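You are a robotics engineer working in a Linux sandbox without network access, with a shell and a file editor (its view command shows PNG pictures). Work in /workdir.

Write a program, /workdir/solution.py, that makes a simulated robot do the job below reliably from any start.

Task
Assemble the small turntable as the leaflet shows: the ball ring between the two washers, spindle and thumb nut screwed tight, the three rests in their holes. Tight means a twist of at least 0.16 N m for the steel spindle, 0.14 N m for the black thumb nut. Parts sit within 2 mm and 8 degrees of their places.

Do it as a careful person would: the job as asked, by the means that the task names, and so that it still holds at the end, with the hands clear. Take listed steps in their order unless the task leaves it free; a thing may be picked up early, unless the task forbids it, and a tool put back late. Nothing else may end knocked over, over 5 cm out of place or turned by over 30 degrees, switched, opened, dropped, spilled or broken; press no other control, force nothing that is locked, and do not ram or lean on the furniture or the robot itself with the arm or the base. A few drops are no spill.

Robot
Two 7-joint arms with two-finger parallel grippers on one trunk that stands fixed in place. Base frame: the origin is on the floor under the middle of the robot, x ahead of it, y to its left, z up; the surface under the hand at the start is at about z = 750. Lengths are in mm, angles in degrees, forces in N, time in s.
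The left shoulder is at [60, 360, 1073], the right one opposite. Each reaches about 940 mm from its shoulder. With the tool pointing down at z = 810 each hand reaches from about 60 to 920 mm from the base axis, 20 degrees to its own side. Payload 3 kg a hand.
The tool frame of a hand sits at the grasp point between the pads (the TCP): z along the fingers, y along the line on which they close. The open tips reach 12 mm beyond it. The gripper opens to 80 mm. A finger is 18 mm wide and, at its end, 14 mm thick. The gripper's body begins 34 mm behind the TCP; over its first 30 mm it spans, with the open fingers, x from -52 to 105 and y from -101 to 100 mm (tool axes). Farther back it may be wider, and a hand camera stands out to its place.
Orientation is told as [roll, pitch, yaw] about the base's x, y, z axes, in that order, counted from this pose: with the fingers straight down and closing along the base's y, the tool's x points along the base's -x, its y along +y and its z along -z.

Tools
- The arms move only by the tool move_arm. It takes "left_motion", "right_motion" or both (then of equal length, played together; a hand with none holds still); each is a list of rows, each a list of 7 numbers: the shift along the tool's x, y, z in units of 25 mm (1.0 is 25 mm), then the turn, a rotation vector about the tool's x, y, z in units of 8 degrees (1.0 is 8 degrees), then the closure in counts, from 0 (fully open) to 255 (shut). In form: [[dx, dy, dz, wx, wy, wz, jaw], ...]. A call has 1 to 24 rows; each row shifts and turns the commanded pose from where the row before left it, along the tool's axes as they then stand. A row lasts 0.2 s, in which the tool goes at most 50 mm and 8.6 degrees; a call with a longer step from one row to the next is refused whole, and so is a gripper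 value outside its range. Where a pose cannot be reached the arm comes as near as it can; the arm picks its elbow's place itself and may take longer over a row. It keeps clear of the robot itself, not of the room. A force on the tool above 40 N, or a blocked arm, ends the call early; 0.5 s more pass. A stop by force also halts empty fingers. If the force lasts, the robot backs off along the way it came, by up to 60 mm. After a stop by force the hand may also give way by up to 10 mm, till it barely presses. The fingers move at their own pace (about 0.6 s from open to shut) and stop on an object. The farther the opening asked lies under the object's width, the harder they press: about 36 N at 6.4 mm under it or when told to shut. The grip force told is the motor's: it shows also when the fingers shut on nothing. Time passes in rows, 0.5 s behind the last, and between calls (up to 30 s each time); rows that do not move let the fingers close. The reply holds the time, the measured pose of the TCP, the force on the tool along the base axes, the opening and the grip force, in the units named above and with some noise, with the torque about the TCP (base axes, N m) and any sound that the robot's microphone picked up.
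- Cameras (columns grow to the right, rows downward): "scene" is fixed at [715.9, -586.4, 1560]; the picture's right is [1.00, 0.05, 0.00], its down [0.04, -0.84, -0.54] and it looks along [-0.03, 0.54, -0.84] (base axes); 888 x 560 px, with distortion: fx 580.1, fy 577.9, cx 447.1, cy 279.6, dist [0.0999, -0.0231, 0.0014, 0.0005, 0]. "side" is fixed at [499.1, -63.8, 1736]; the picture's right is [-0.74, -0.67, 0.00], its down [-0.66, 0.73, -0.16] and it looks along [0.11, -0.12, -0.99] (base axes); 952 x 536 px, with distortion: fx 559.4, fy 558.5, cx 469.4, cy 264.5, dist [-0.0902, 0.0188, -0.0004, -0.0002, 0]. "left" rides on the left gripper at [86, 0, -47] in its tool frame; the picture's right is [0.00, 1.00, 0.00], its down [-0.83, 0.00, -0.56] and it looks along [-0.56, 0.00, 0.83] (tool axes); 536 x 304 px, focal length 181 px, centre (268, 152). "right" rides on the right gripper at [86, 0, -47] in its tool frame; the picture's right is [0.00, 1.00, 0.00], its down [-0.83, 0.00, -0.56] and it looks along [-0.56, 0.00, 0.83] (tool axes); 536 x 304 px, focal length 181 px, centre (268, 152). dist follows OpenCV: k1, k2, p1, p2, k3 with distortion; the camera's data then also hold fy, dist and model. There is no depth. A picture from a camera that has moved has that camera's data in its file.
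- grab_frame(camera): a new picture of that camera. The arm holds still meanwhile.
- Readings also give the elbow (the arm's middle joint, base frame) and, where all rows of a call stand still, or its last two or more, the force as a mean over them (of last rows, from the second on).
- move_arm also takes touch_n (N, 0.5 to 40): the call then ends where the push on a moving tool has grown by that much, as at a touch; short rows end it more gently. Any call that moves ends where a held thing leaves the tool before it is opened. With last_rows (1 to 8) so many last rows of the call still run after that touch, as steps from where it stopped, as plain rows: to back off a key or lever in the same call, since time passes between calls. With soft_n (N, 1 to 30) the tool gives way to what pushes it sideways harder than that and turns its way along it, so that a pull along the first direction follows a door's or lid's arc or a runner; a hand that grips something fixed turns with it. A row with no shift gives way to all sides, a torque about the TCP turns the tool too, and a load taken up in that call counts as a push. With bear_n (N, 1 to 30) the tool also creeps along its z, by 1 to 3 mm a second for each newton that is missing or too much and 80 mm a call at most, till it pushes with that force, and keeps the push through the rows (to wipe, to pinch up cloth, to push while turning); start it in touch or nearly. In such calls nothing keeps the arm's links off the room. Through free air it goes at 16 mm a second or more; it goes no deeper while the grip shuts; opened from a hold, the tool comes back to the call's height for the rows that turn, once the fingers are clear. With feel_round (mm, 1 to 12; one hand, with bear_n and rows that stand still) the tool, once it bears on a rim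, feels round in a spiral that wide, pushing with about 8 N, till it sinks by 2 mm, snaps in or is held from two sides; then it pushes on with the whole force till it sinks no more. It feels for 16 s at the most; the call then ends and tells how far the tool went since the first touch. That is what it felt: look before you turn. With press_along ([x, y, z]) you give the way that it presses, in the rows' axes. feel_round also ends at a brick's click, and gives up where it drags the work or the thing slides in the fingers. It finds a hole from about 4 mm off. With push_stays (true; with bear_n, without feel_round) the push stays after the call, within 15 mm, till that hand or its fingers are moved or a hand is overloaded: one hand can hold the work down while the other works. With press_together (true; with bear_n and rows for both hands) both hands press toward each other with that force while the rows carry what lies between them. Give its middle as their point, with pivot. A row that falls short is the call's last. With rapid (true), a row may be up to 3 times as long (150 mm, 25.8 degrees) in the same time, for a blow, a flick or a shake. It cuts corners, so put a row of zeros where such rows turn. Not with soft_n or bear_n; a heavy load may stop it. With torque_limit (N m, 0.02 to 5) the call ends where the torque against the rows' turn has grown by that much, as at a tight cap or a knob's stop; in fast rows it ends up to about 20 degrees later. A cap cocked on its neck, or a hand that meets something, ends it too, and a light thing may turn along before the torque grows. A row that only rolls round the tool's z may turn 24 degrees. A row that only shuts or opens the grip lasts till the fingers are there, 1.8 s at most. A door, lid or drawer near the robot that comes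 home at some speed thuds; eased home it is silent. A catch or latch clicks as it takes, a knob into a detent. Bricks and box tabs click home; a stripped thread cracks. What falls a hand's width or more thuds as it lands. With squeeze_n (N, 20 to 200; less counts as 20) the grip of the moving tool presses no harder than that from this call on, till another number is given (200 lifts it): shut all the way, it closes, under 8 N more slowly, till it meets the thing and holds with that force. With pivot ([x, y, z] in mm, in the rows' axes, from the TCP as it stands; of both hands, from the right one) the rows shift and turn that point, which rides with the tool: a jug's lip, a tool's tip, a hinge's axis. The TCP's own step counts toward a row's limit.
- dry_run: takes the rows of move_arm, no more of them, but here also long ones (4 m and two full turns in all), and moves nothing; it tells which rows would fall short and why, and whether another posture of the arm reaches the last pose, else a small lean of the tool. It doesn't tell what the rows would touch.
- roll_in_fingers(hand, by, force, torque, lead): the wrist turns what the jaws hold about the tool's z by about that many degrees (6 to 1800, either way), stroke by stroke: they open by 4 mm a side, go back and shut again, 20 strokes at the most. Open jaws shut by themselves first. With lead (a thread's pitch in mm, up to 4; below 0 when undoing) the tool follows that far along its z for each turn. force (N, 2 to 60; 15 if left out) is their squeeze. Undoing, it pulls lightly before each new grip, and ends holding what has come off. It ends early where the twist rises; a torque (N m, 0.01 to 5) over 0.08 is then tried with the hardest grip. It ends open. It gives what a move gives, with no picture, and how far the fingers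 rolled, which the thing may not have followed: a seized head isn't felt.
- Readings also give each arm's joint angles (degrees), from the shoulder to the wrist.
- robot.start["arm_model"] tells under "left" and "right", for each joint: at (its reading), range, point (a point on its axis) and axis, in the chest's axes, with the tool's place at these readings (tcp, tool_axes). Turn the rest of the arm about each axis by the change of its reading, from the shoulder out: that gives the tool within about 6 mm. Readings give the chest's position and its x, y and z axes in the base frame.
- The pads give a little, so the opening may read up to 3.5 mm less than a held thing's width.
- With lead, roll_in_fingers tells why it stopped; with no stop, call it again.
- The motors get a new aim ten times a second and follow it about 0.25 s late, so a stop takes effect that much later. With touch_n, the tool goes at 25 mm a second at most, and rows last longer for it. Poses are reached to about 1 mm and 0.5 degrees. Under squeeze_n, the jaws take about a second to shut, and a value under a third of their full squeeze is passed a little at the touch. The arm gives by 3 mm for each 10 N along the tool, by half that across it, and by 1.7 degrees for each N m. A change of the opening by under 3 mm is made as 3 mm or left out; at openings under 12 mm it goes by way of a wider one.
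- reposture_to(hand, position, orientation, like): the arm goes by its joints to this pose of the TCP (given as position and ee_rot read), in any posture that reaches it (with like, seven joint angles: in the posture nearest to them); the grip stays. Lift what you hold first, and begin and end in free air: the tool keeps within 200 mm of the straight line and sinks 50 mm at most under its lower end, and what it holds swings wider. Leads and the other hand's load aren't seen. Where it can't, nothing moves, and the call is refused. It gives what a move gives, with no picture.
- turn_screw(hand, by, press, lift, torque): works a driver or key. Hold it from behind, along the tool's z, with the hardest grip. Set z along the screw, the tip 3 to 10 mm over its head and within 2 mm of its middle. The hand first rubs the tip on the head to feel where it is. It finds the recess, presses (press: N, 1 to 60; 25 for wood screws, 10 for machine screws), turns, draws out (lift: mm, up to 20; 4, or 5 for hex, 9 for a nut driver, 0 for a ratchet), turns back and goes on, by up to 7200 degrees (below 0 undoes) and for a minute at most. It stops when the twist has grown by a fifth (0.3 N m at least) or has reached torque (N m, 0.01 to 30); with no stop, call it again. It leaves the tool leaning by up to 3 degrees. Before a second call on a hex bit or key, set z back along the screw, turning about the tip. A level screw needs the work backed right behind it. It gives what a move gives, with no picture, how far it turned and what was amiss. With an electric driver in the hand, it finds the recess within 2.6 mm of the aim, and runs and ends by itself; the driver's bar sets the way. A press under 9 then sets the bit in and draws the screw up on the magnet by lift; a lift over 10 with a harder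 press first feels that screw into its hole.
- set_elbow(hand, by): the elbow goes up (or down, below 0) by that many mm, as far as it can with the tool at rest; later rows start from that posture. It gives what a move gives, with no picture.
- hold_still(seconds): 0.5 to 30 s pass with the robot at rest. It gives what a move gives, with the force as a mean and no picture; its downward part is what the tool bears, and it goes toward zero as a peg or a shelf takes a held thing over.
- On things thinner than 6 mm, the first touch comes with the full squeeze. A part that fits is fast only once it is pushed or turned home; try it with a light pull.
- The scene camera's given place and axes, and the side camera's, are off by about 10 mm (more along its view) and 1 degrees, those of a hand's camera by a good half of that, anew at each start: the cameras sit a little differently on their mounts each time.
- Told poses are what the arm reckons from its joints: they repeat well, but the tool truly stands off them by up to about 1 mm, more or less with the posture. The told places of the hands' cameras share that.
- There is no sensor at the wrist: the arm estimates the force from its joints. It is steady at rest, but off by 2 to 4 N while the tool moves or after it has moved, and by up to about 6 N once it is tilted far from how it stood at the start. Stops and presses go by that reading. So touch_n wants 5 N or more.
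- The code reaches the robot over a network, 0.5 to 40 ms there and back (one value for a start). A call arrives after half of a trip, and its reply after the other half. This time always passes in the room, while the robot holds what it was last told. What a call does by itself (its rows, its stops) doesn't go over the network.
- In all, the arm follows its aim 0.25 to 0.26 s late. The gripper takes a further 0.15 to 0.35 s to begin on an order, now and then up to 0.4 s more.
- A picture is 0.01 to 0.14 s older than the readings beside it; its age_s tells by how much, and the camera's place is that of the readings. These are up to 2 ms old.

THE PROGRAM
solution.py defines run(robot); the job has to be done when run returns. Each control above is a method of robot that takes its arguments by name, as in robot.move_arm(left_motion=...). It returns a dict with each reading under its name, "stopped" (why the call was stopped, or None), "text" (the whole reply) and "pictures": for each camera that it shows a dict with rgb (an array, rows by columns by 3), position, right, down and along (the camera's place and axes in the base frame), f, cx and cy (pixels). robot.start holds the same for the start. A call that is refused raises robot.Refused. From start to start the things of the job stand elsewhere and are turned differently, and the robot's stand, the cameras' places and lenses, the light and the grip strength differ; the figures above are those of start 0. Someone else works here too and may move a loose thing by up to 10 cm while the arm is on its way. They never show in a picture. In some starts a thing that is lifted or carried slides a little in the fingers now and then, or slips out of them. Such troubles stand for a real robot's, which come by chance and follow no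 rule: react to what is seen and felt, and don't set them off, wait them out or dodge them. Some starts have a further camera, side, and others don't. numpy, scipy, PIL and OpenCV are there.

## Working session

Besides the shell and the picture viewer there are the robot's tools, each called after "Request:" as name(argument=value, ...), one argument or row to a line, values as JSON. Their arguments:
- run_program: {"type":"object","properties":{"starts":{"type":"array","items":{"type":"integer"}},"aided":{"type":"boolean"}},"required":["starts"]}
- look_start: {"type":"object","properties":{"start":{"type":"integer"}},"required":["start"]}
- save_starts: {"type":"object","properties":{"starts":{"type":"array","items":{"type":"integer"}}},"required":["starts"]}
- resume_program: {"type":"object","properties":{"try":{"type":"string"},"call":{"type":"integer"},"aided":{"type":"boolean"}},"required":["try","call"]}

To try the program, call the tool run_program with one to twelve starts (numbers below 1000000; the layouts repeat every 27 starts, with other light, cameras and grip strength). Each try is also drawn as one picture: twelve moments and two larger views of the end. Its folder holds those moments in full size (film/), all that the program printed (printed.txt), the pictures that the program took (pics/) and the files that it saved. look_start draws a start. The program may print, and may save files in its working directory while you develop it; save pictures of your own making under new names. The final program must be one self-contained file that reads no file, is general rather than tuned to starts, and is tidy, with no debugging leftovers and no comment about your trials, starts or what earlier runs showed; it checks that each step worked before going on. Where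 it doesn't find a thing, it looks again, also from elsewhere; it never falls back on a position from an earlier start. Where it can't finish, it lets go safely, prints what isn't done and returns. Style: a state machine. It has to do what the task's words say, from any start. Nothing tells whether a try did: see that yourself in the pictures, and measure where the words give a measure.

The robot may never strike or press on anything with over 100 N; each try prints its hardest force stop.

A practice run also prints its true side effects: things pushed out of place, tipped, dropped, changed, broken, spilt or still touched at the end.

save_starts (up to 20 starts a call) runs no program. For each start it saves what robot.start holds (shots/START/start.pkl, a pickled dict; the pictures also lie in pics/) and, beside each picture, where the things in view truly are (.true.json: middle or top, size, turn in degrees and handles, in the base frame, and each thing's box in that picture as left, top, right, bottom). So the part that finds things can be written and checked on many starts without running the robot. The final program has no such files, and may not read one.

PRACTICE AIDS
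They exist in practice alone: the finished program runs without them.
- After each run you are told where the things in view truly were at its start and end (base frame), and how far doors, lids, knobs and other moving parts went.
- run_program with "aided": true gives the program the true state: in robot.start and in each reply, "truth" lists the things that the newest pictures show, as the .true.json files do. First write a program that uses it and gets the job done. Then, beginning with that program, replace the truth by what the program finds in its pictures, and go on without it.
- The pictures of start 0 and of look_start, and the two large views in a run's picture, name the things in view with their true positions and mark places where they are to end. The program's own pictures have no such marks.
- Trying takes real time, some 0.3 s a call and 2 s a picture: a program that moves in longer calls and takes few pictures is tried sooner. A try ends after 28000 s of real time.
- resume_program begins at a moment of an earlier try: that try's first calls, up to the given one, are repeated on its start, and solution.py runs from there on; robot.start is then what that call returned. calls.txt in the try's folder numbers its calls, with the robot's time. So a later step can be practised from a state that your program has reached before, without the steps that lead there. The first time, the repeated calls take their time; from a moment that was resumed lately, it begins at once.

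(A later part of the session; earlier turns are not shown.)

Request:
run_program(
  starts=[5000,5001,5002,5003,5004,5005,5006,5007,5008,5009,5010,5011],
  aided=false,
)

```text
start 5000: the program ran to its end; ended at 751 s after 335 calls; force stops 0; side effects: none; picture: runs/056_start5000/film.png
truly, at the start (base frame, mm): iron turntable foot middle [567.0, -22.0, 767.0], turned 138.0 degrees; steel washer middle [681.0, -111.0, 776.0], turned -61.0 degrees; brass ball ring middle [801.0, -46.0, 777.0], turned -61.0 degrees; steel washer middle [741.0, -78.0, 776.0], turned -61.0 degrees; turntable head middle [515.0, 215.0, 761.0], turned 117.0 degrees; red pot rest middle [785.0, -138.0, 777.0], turned -61.0 degrees; red pot rest middle [745.0, -160.0, 777.0], turned -61.0 degrees; red pot rest middle [705.0, -183.0, 777.0], turned -61.0 degrees; steel spindle middle [845.0, -106.0, 791.0], turned 119.0 degrees; black thumb nut middle [407.0, 91.0, 755.0], turned 115.0 degrees; small turntable leaflet middle [803.0, 306.0, 883.0], turned -37.0 degrees; parts holder middle [759.0, -112.0, 763.0], turned -61.0 degrees
truly, at the end (base frame, mm): iron turntable foot middle [566.0, -22.0, 767.0], turned 136.0 degrees; steel washer middle [566.0, -22.0, 808.0], turned -81.0 degrees; brass ball ring middle [566.0, -22.0, 803.0], turned -101.0 degrees; steel washer middle [566.0, -22.0, 798.0], turned -51.0 degrees; turntable head middle [566.0, -22.0, 821.0], turned 98.0 degrees; red pot rest middle [516.0, -29.0, 830.0], turned -46.0 degrees; red pot rest middle [597.0, -62.0, 830.0], turned -92.0 degrees; red pot rest middle [585.0, 24.0, 830.0], turned -32.0 degrees; steel spindle middle [566.0, -22.0, 809.0], turned -116.0 degrees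; black thumb nut middle [566.0, -22.0, 840.0], turned 117.0 degrees
The spindle is tight: the twist rose to 0.28 N m.
The nut is tight: the twist rose to 0.26 N m.
The turntable is assembled.

start 5001: the program ran to its end; ended at 785 s after 384 calls; force stops 0; side effects: none; picture: runs/056_start5001/film.png
truly, at the start (base frame, mm): iron turntable foot middle [567.0, -35.0, 767.0], turned -47.0 degrees; steel washer middle [724.0, -140.0, 776.0], turned -21.0 degrees; brass ball ring middle [772.0, -12.0, 777.0], turned -21.0 degrees; steel washer middle [748.0, -76.0, 776.0], turned -21.0 degrees; turntable head middle [534.0, 232.0, 761.0], turned 180.0 degrees; red pot rest middle [821.0, -93.0, 777.0], turned -21.0 degrees; red pot rest middle [805.0, -136.0, 777.0], turned -21.0 degrees; red pot rest middle [788.0, -179.0, 777.0], turned -21.0 degrees; steel spindle middle [845.0, -29.0, 791.0], turned 159.0 degrees; black thumb nut middle [455.0, 25.0, 755.0], turned 132.0 degrees; parts holder middle [784.0, -89.0, 763.0], turned -21.0 degrees; small turntable leaflet middle [904.0, 229.0, 883.0], turned -36.0 degrees
truly, at the end (base frame, mm): iron turntable foot middle [567.0, -36.0, 767.0], turned -48.0 degrees; steel washer middle [567.0, -36.0, 798.0], turned -6.0 degrees; brass ball ring middle [567.0, -36.0, 803.0], turned -36.0 degrees; steel washer middle [567.0, -36.0, 808.0], turned -6.0 degrees; turntable head middle [567.0, -36.0, 821.0], turned 165.0 degrees; red pot rest middle [553.0, -85.0, 830.0], turned 10.0 degrees; red pot rest middle [532.0, -1.0, 830.0], turned -66.0 degrees; red pot rest middle [615.0, -24.0, 830.0], turned -3.0 degrees; steel spindle middle [567.0, -36.0, 809.0], turned -87.0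 degrees; black thumb nut middle [567.0, -36.0, 840.0], turned -168.0 degrees
The spindle is tight: the twist rose to 0.28 N m.
The nut is tight: the twist rose to 0.26 N m.
The turntable is assembled.

start 5002: the program ran to its end; ended at 786 s after 297 calls; force stops 0; side effects: none; picture: runs/056_start5002/film.png
truly, at the start (base frame, mm): iron turntable foot middle [701.0, -11.0, 767.0], turned 32.0 degrees; steel washer middle [752.0, -240.0, 776.0], turned -23.0 degrees; brass ball ring middle [806.0, -115.0, 777.0], turned -23.0 degrees; steel washer middle [779.0, -178.0, 776.0], turned -23.0 degrees; turntable head middle [561.0, -129.0, 761.0], turned -52.0 degrees; red pot rest middle [851.0, -197.0, 777.0], turned -23.0 degrees; red pot rest middle [833.0, -240.0, 777.0], turned -23.0 degrees; red pot rest middle [815.0, -282.0, 777.0], turned -23.0 degrees; steel spindle middle [878.0, -135.0, 791.0], turned 157.0 degrees; black thumb nut middle [460.0, -28.0, 755.0], turned -55.0 degrees; small turntable leaflet middle [788.0, 193.0, 883.0], turned -49.0 degrees
truly, at the end (base frame, mm): iron turntable foot middle [701.0, -12.0, 767.0], turned 29.0 degrees; steel washer middle [701.0, -12.0, 808.0], turned -10.0 degrees; brass ball ring middle [701.0, -12.0, 803.0], turned -13.0 degrees; steel washer middle [701.0, -12.0, 798.0], turned -8.0 degrees; turntable head middle [701.0, -12.0, 821.0], turned -52.0 degrees; red pot rest middle [654.0, 7.0, 830.0], turned -33.0 degrees; red pot rest middle [708.0, -62.0, 830.0], turned 22.0 degrees; red pot rest middle [740.0, 18.0, 830.0], turned -8.0 degrees; steel spindle middle [701.0, -12.0, 809.0], turned -94.0 degrees; black thumb nut middle [701.0, -12.0, 840.0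], turned -62.0 degrees; door middle [511.0, 935.0, 999.0], turned to 0.0 degrees (shut 0.0, open 100.0)
truly, parts that move: door turns from 0 (shut) to 100 (open) degrees: 0 at the start, 0 to 0 on the way, 0 at the end
The spindle is tight: the twist rose to 0.28 N m.
The nut is tight: the twist rose to 0.26 N m.
The turntable is assembled.

start 5003: the program ran to its end; ended at 822 s after 359 calls; force stops 0; side effects: none; picture: runs/056_start5003/film.png
truly, at the start (base frame, mm): iron turntable foot middle [687.0, 108.0, 767.0], turned 60.0 degrees; steel washer middle [687.0, -72.0, 776.0], turned -44.0 degrees; brass ball ring middle [782.0, 25.0, 777.0], turned -44.0 degrees; steel washer middle [734.0, -23.0, 776.0], turned -44.0 degrees; turntable head middle [517.0, 221.0, 761.0], turned -34.0 degrees; red pot rest middle [794.0, -68.0, 777.0], turned -44.0 degrees; red pot rest middle [762.0, -101.0, 777.0], turned -44.0 degrees; red pot rest middle [730.0, -134.0, 777.0], turned -44.0 degrees; steel spindle middle [842.0, -20.0, 791.0], turned 136.0 degrees; black thumb nut middle [498.0, 4.0, 755.0], turned 165.0 degrees; parts holder middle [762.0, -50.0, 763.0], turned -44.0 degrees
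truly, at the end (base frame, mm): iron turntable foot middle [687.0, 107.0, 767.0], turned 58.0 degrees; steel washer middle [687.0, 107.0, 798.0], turned -30.0 degrees; brass ball ring middle [687.0, 107.0, 803.0], turned -60.0 degrees; steel washer middle [687.0, 106.0, 808.0], turned -45.0 degrees; turntable head middle [687.0, 106.0, 821.0], turned -30.0 degrees; red pot rest middle [712.0, 149.0, 830.0], turned -14.0 degrees; red pot rest middle [636.0, 106.0, 830.0], turned -29.0 degrees; red pot rest middle [712.0, 63.0, 830.0], turned 31.0 degrees; steel spindle middle [687.0, 107.0, 809.0], turned -114.0 degrees; black thumb nut middle [687.0, 107.0, 840.0], turned -165.0 degrees
The spindle is tight: the twist rose to 0.28 N m.
The nut is tight: the twist rose to 0.26 N m.
The turntable is assembled.

start 5004: the program ran to its end; ended at 855 s after 382 calls; force stops 0; side effects: none; picture: runs/056_start5004/film.png
truly, at the start (base frame, mm): iron turntable foot middle [677.0, 127.0, 767.0], turned -144.0 degrees; steel washer middle [666.0, -106.0, 776.0], turned -47.0 degrees; brass ball ring middle [765.0, -13.0, 777.0], turned -47.0 degrees; steel washer middle [716.0, -60.0, 776.0], turned -47.0 degrees; turntable head middle [482.0, 202.0, 761.0], turned -138.0 degrees; red pot rest middle [773.0, -107.0, 777.0], turned -47.0 degrees; red pot rest middle [740.0, -138.0, 777.0], turned -47.0 degrees; red pot rest middle [706.0, -170.0, 777.0], turned -47.0 degrees; steel spindle middle [823.0, -61.0, 791.0], turned 133.0 degrees; black thumb nut middle [586.0, -30.0, 755.0], turned -82.0 degrees; small turntable leaflet middle [818.0, 321.0, 883.0], turned -56.0 degrees; parts holder middle [742.0, -87.0, 763.0], turned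 -47.0 degrees
truly, at the end (base frame, mm): iron turntable foot middle [676.0, 127.0, 767.0], turned -146.0 degrees; steel washer middle [676.0, 127.0, 798.0], turned -53.0 degrees; brass ball ring middle [676.0, 127.0, 803.0], turned -66.0 degrees; steel washer middle [675.0, 127.0, 808.0], turned -32.0 degrees; turntable head middle [676.0, 127.0, 821.0], turned -145.0 degrees; red pot rest middle [697.0, 172.0, 830.0], turned -122.0 degrees; red pot rest middle [704.0, 86.0, 830.0], turned -77.0 degrees; red pot rest middle [626.0, 123.0, 830.0], turned -32.0 degrees; steel spindle middle [676.0, 127.0, 809.0], turned -102.0 degrees; black thumb nut middle [676.0, 127.0, 840.0], turned -29.0 degrees
The spindle is tight: the twist rose to 0.28 N m.
The nut is tight: the twist rose to 0.26 N m.
The turntable is assembled.

start 5005: the program ran to its end; ended at 871 s after 339 calls; force stops 0; side effects: none; picture: runs/056_start5005/film.png
truly, at the start (base frame, mm): iron turntable foot middle [642.0, 36.0, 767.0], turned -44.0 degrees; steel washer middle [644.0, -202.0, 776.0], turned -35.0 degrees; brass ball ring middle [722.0, -91.0, 777.0], turned -35.0 degrees; steel washer middle [683.0, -146.0, 776.0], turned -35.0 degrees; turntable head middle [434.0, 124.0, 761.0], turned -52.0 degrees; red pot rest middle [749.0, -181.0, 777.0], turned -35.0 degrees; red pot rest middle [723.0, -218.0, 777.0], turned -35.0 degrees; red pot rest middle [696.0, -256.0, 777.0], turned -35.0 degrees; steel spindle middle [789.0, -125.0, 791.0], turned 145.0 degrees; black thumb nut middle [571.0, -111.0, 755.0], turned -28.0 degrees; parts holder middle [714.0, -168.0, 763.0], turned -35.0 degrees
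truly, at the end (base frame, mm): iron turntable foot middle [641.0, 35.0, 767.0], turned -46.0 degrees; steel washer middle [641.0, 35.0, 798.0], turned -19.0 degrees; brass ball ring middle [641.0, 35.0, 803.0], turned -19.0 degrees; steel washer middle [641.0, 35.0, 808.0], turned -19.0 degrees; turntable head middle [641.0, 35.0, 821.0], turned -75.0 degrees; red pot rest middle [689.0, 48.0, 830.0], turned -29.0 degrees; red pot rest middle [605.0, 71.0, 830.0], turned -65.0 degrees; red pot rest middle [627.0, -14.0, 830.0], turned -6.0 degrees; steel spindle middle [641.0, 35.0, 809.0], turned -90.0 degrees; black thumb nut middle [641.0, 35.0, 840.0], turned -15.0 degrees
The spindle is tight: the twist rose to 0.28 N m.
The nut is tight: the twist rose to 0.26 N m.
The rest has slipped out of the fingers.
The turntable is assembled.

start 5006: the program ran to its end; ended at 797 s after 342 calls; force stops 0; side effects: none; picture: runs/056_start5006/film.png
truly, at the start (base frame, mm): iron turntable foot middle [588.0, 113.0, 767.0], turned 127.0 degrees; steel washer middle [665.0, -146.0, 776.0], turned -13.0 degrees; brass ball ring middle [695.0, -14.0, 777.0], turned -13.0 degrees; steel washer middle [680.0, -80.0, 776.0], turned -13.0 degrees; turntable head middle [500.0, 293.0, 761.0], turned 119.0 degrees; red pot rest middle [754.0, -87.0, 777.0], turned -13.0 degrees; red pot rest middle [744.0, -131.0, 777.0], turned -13.0 degrees; red pot rest middle [734.0, -176.0, 777.0], turned -13.0 degrees; steel spindle middle [769.0, -20.0, 791.0], turned 167.0 degrees; black thumb nut middle [466.0, 38.0, 755.0], turned -24.0 degrees; parts holder middle [717.0, -88.0, 763.0], turned -13.0 degrees; small turntable leaflet middle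 [876.0, 151.0, 883.0], turned -48.0 degrees
truly, at the end (base frame, mm): iron turntable foot middle [584.0, 112.0, 767.0], turned 127.0 degrees; steel washer middle [584.0, 112.0, 808.0], turned 16.0 degrees; brass ball ring middle [584.0, 112.0, 803.0], turned 1.0 degrees; steel washer middle [585.0, 112.0, 798.0], turned -2.0 degrees; turntable head middle [584.0, 112.0, 821.0], turned 98.0 degrees; red pot rest middle [603.0, 158.0, 830.0], turned 3.0 degrees; red pot rest middle [615.0, 72.0, 830.0], turned 48.0 degrees; red pot rest middle [534.0, 105.0, 830.0], turned 16.0 degrees; steel spindle middle [584.0, 112.0, 809.0], turned -66.0 degrees; black thumb nut middle [584.0, 112.0, 840.0], turned -9.0 degrees
The spindle is tight: the twist rose to 0.28 N m.
The head has slipped out of the fingers.
The nut is tight: the twist rose to 0.26 N m.
The turntable is assembled.

start 5007: the program ran to its end; ended at 752 s after 316 calls; force stops 0; side effects: none; picture: runs/056_start5007/film.png
truly, at the start (base frame, mm): iron turntable foot middle [692.0, 64.0, 767.0], turned -135.0 degrees; steel washer middle [668.0, -167.0, 776.0], turned -48.0 degrees; brass ball ring middle [768.0, -76.0, 777.0], turned -48.0 degrees; steel washer middle [718.0, -121.0, 776.0], turned -48.0 degrees; turntable head middle [420.0, 102.0, 761.0], turned -15.0 degrees; red pot rest middle [775.0, -169.0, 777.0], turned -48.0 degrees; red pot rest middle [741.0, -200.0, 777.0], turned -48.0 degrees; red pot rest middle [707.0, -231.0, 777.0], turned -48.0 degrees; steel spindle middle [825.0, -124.0, 791.0], turned 132.0 degrees; black thumb nut middle [533.0, -57.0, 755.0], turned 1.0 degrees; small turntable leaflet middle [799.0, 286.0, 883.0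], turned -45.0 degrees; parts holder middle [743.0, -149.0, 763.0], turned -48.0 degrees
truly, at the end (base frame, mm): iron turntable foot middle [690.0, 62.0, 767.0], turned -137.0 degrees; steel washer middle [690.0, 62.0, 808.0], turned -17.0 degrees; brass ball ring middle [690.0, 61.0, 803.0], turned -34.0 degrees; steel washer middle [690.0, 61.0, 798.0], turned -34.0 degrees; turntable head middle [690.0, 62.0, 821.0], turned -30.0 degrees; red pot rest middle [716.0, 18.0, 830.0], turned 27.0 degrees; red pot rest middle [640.0, 61.0, 830.0], turned -32.0 degrees; red pot rest middle [715.0, 105.0, 830.0], turned -3.0 degrees; steel spindle middle [690.0, 62.0, 809.0], turned -116.0 degrees; black thumb nut middle [690.0, 62.0, 840.0], turned 2.0 degrees
The spindle is tight: the twist rose to 0.28 N m.
The nut is tight: the twist rose to 0.26 N m.
The turntable is assembled.

start 5008: the program ran to its end; ended at 758 s after 320 calls; force stops 0; side effects: none; picture: runs/056_start5008/film.png
truly, at the start (base frame, mm): iron turntable foot middle [654.0, 28.0, 767.0], turned -64.0 degrees; steel washer middle [684.0, -204.0, 776.0], turned -26.0 degrees; brass ball ring middle [745.0, -82.0, 777.0], turned -26.0 degrees; steel washer middle [715.0, -143.0, 776.0], turned -26.0 degrees; turntable head middle [508.0, 159.0, 761.0], turned 29.0 degrees; red pot rest middle [785.0, -167.0, 777.0], turned -26.0 degrees; red pot rest middle [765.0, -208.0, 777.0], turned -26.0 degrees; red pot rest middle [744.0, -249.0, 777.0], turned -26.0 degrees; steel spindle middle [816.0, -106.0, 791.0], turned 154.0 degrees; black thumb nut middle [577.0, -110.0, 755.0], turned -163.0 degrees; parts holder middle [749.0, -160.0, 763.0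], turned -26.0 degrees; small turntable leaflet middle [881.0, 110.0, 883.0], turned -46.0 degrees
truly, at the end (base frame, mm): iron turntable foot middle [653.0, 27.0, 767.0], turned -65.0 degrees; steel washer middle [654.0, 27.0, 798.0], turned -13.0 degrees; brass ball ring middle [653.0, 28.0, 803.0], turned -13.0 degrees; steel washer middle [653.0, 28.0, 808.0], turned -13.0 degrees; turntable head middle [653.0, 27.0, 821.0], turned 13.0 degrees; red pot rest middle [701.0, 12.0, 830.0], turned -26.0 degrees; red pot rest middle [642.0, 76.0, 830.0], turned 34.0 degrees; red pot rest middle [616.0, -7.0, 830.0], turned -11.0 degrees; steel spindle middle [653.0, 27.0, 809.0], turned -95.0 degrees; black thumb nut middle [653.0, 27.0, 840.0], turned -165.0 degrees
The spindle is tight: the twist rose to 0.28 N m.
The nut is tight: the twist rose to 0.26 N m.
The turntable is assembled.

start 5009: the program ran to its end; ended at 817 s after 319 calls; force stops 0; side effects: none; picture: runs/056_start5009/film.png
truly, at the start (base frame, mm): iron turntable foot middle [583.0, -137.0, 767.0], turned 125.0 degrees; steel washer middle [695.0, -301.0, 776.0], turned -30.0 degrees; brass ball ring middle [764.0, -183.0, 777.0], turned -30.0 degrees; steel washer middle [730.0, -242.0, 776.0], turned -30.0 degrees; turntable head middle [508.0, 51.0, 761.0], turned -57.0 degrees; red pot rest middle [799.0, -271.0, 777.0], turned -30.0 degrees; red pot rest middle [776.0, -311.0, 777.0], turned -30.0 degrees; red pot rest middle [752.0, -350.0, 777.0], turned -30.0 degrees; steel spindle middle [833.0, -212.0, 791.0], turned 150.0 degrees; black thumb nut middle [414.0, -76.0, 755.0], turned -84.0 degrees; parts holder middle [763.0, -261.0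, 763.0], turned -30.0 degrees; small turntable leaflet middle [822.0, 129.0, 883.0], turned -31.0 degrees
truly, at the end (base frame, mm): iron turntable foot middle [583.0, -138.0, 767.0], turned 122.0 degrees; steel washer middle [583.0, -138.0, 808.0], turned -16.0 degrees; brass ball ring middle [583.0, -138.0, 803.0], turned -30.0 degrees; steel washer middle [583.0, -138.0, 798.0], turned -30.0 degrees; turntable head middle [582.0, -138.0, 821.0], turned -90.0 degrees; red pot rest middle [632.0, -138.0, 830.0], turned -32.0 degrees; red pot rest middle [558.0, -95.0, 830.0], turned -111.0 degrees; red pot rest middle [558.0, -182.0, 830.0], turned -4.0 degrees; steel spindle middle [583.0, -138.0, 809.0], turned -86.0 degrees; black thumb nut middle [583.0, -138.0, 840.0], turned -99.0 degrees; door middle [475.0, 899.0, 999.0], turned to 0.0 degrees (shut 0.0, open 100.0); door lever middle [679.0, 695.0, 1021.0], turned to -0.0 degrees (shut 0.0, open 40.0)
truly, parts that move: door lever turns from 0 (shut) to 40 (open) degrees: -0 at the start, -0 to -0 on the way, -0 at the end; door turns from 0 (shut) to 100 (open) degrees: 0 at the start, 0 to 0 on the way, 0 at the end
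The spindle is tight: the twist rose to 0.28 N m.
The nut is tight: the twist rose to 0.26 N m.
The rest has slipped out of the fingers.
The turntable is assembled.

start 5010: the program ran to its end; ended at 1033 s after 493 calls; force stops 0; side effects: none; picture: runs/056_start5010/film.png
truly, at the start (base frame, mm): iron turntable foot middle [655.0, 41.0, 767.0], turned 93.0 degrees; steel washer middle [689.0, -171.0, 776.0], turned -42.0 degrees; brass ball ring middle [780.0, -70.0, 777.0], turned -42.0 degrees; steel washer middle [735.0, -121.0, 776.0], turned -42.0 degrees; turntable head middle [533.0, 199.0, 761.0], turned 38.0 degrees; red pot rest middle [796.0, -163.0, 777.0], turned -42.0 degrees; red pot rest middle [765.0, -197.0, 777.0], turned -42.0 degrees; red pot rest middle [734.0, -231.0, 777.0], turned -42.0 degrees; steel spindle middle [842.0, -113.0, 791.0], turned 138.0 degrees; black thumb nut middle [520.0, -25.0, 755.0], turned 135.0 degrees; parts holder middle [763.0, -146.0, 763.0], turned -42.0 degrees; small turntable leaflet middle [891.0, 148.0, 883.0], turned -40.0 degrees
truly, at the end (base frame, mm): iron turntable foot middle [655.0, 40.0, 767.0], turned 91.0 degrees; steel washer middle [655.0, 40.0, 798.0], turned -27.0 degrees; brass ball ring middle [655.0, 40.0, 803.0], turned -27.0 degrees; steel washer middle [655.0, 40.0, 808.0], turned -27.0 degrees; turntable head middle [655.0, 40.0, 821.0], turned 24.0 degrees; red pot rest middle [704.0, 35.0, 830.0], turned -26.0 degrees; red pot rest middle [625.0, -1.0, 830.0], turned -60.0 degrees; red pot rest middle [634.0, 86.0, 830.0], turned 19.0 degrees; steel spindle middle [655.0, 40.0, 809.0], turned -112.0 degrees; black thumb nut middle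 [655.0, 40.0, 840.0], turned 151.0 degrees
The spindle is tight: the twist rose to 0.28 N m.
The nut is tight: the twist rose to 0.26 N m.
The rest has slipped out of the fingers.
The rest has slipped out of the fingers.
The turntable is assembled.

start 5011: the program ran to its end; ended at 742 s after 273 calls; force stops 0; side effects: none; picture: runs/056_start5011/film.png
truly, at the start (base frame, mm): iron turntable foot middle [650.0, -29.0, 767.0], turned -104.0 degrees; steel washer middle [655.0, -259.0, 776.0], turned -55.0 degrees; brass ball ring middle [767.0, -181.0, 777.0], turned -55.0 degrees; steel washer middle [711.0, -220.0, 776.0], turned -55.0 degrees; turntable head middle [411.0, 22.0, 761.0], turned 142.0 degrees; red pot rest middle [761.0, -275.0, 777.0], turned -55.0 degrees; red pot rest middle [724.0, -301.0, 777.0], turned -55.0 degrees; red pot rest middle [686.0, -328.0, 777.0], turned -55.0 degrees; steel spindle middle [817.0, -236.0, 791.0], turned 125.0 degrees; black thumb nut middle [582.0, -144.0, 755.0], turned 174.0 degrees; small turntable leaflet middle [831.0, 125.0, 883.0], turned -35.0 degrees; parts holder middle [733.0, -251.0, 763.0], turned -55.0 degrees
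truly, at the end (base frame, mm): iron turntable foot middle [650.0, -29.0, 767.0], turned -106.0 degrees; steel washer middle [650.0, -29.0, 808.0], turned -23.0 degrees; brass ball ring middle [650.0, -30.0, 803.0], turned -38.0 degrees; steel washer middle [650.0, -30.0, 798.0], turned -40.0 degrees; turntable head middle [650.0, -29.0, 821.0], turned 134.0 degrees; red pot rest middle [698.0, -43.0, 830.0], turned -56.0 degrees; red pot rest middle [613.0, -64.0, 830.0], turned -41.0 degrees; red pot rest middle [638.0, 20.0, 830.0], turned 19.0 degrees; steel spindle middle [650.0, -29.0, 809.0], turned -110.0 degrees; black thumb nut middle [650.0, -29.0, 840.0], turned 143.0 degrees; door middle [511.0, 935.0, 999.0], turned to 0.0 degrees (shut 0.0, open 100.0)
truly, parts that move: door turns from 0 (shut) to 100 (open) degrees: 0 at the start, 0 to 0 on the way, 0 at the end
The spindle is tight: the twist rose to 0.28 N m.
The nut is tight: the twist rose to 0.26 N m.
The turntable is assembled.
```

View /workdir/runs/056_start5010/film.png

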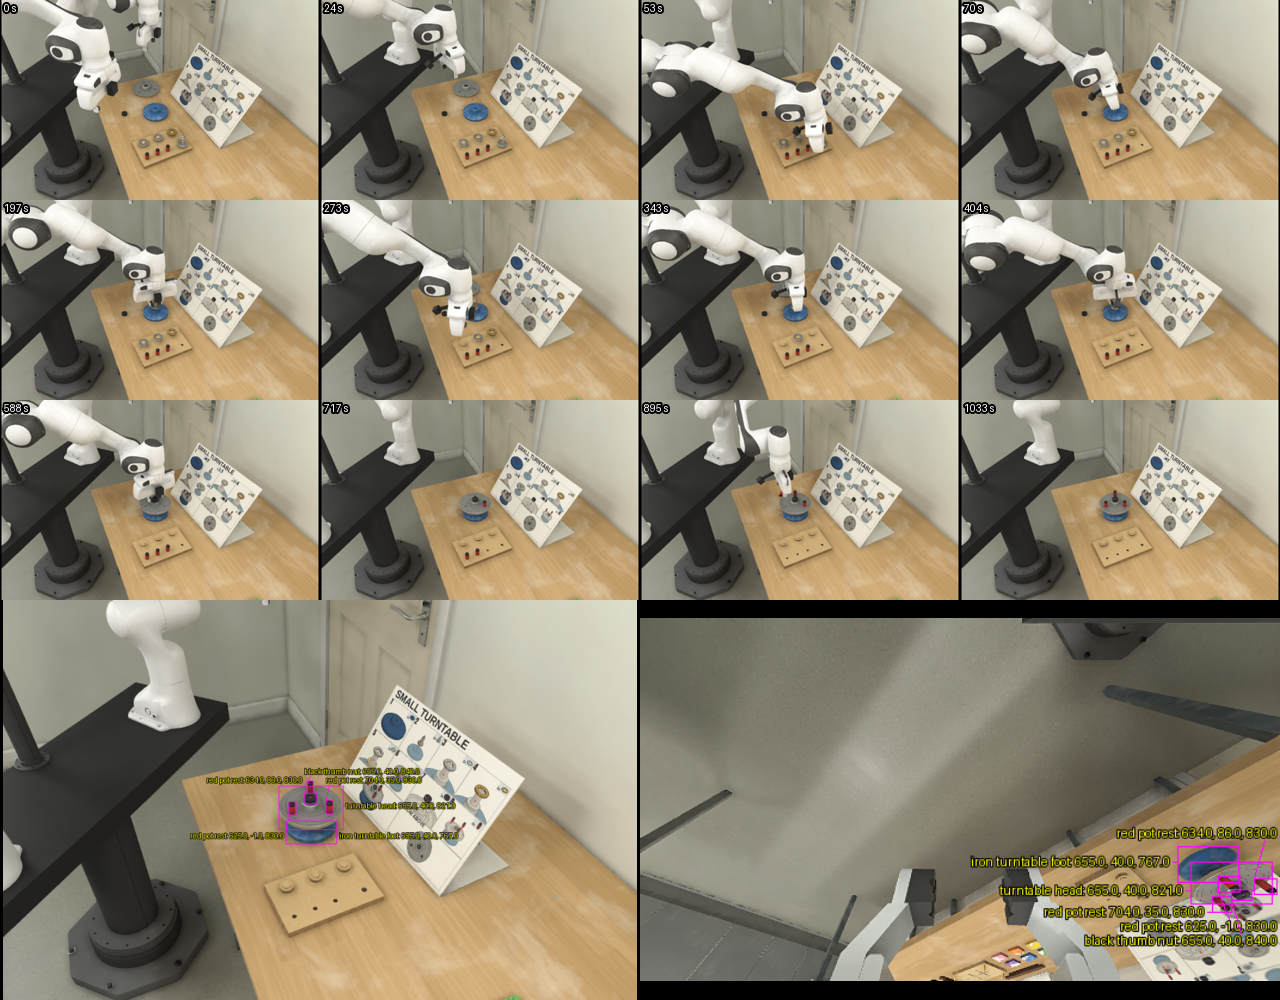

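```bash
cd /workdir; ls runs/056_start5010 runs/056_start5010/film; cat runs/056_start5010/printed.txt
```

```text
runs/056_start5010:
calls.txt
film
film.png
pics
printed.txt
solution.py

runs/056_start5010/film:
00_0s.png
01_24s.png
02_53s.png
03_70s.png
04_197s.png
05_273s.png
06_343s.png
07_404s.png
08_588s.png
09_717s.png
10_895s.png
11_1033s.png
The spindle is tight: the twist rose to 0.28 N m.
The nut is tight: the twist rose to 0.26 N m.
The rest has slipped out of the fingers.
The rest has slipped out of the fingers.
The turntable is assembled.
```

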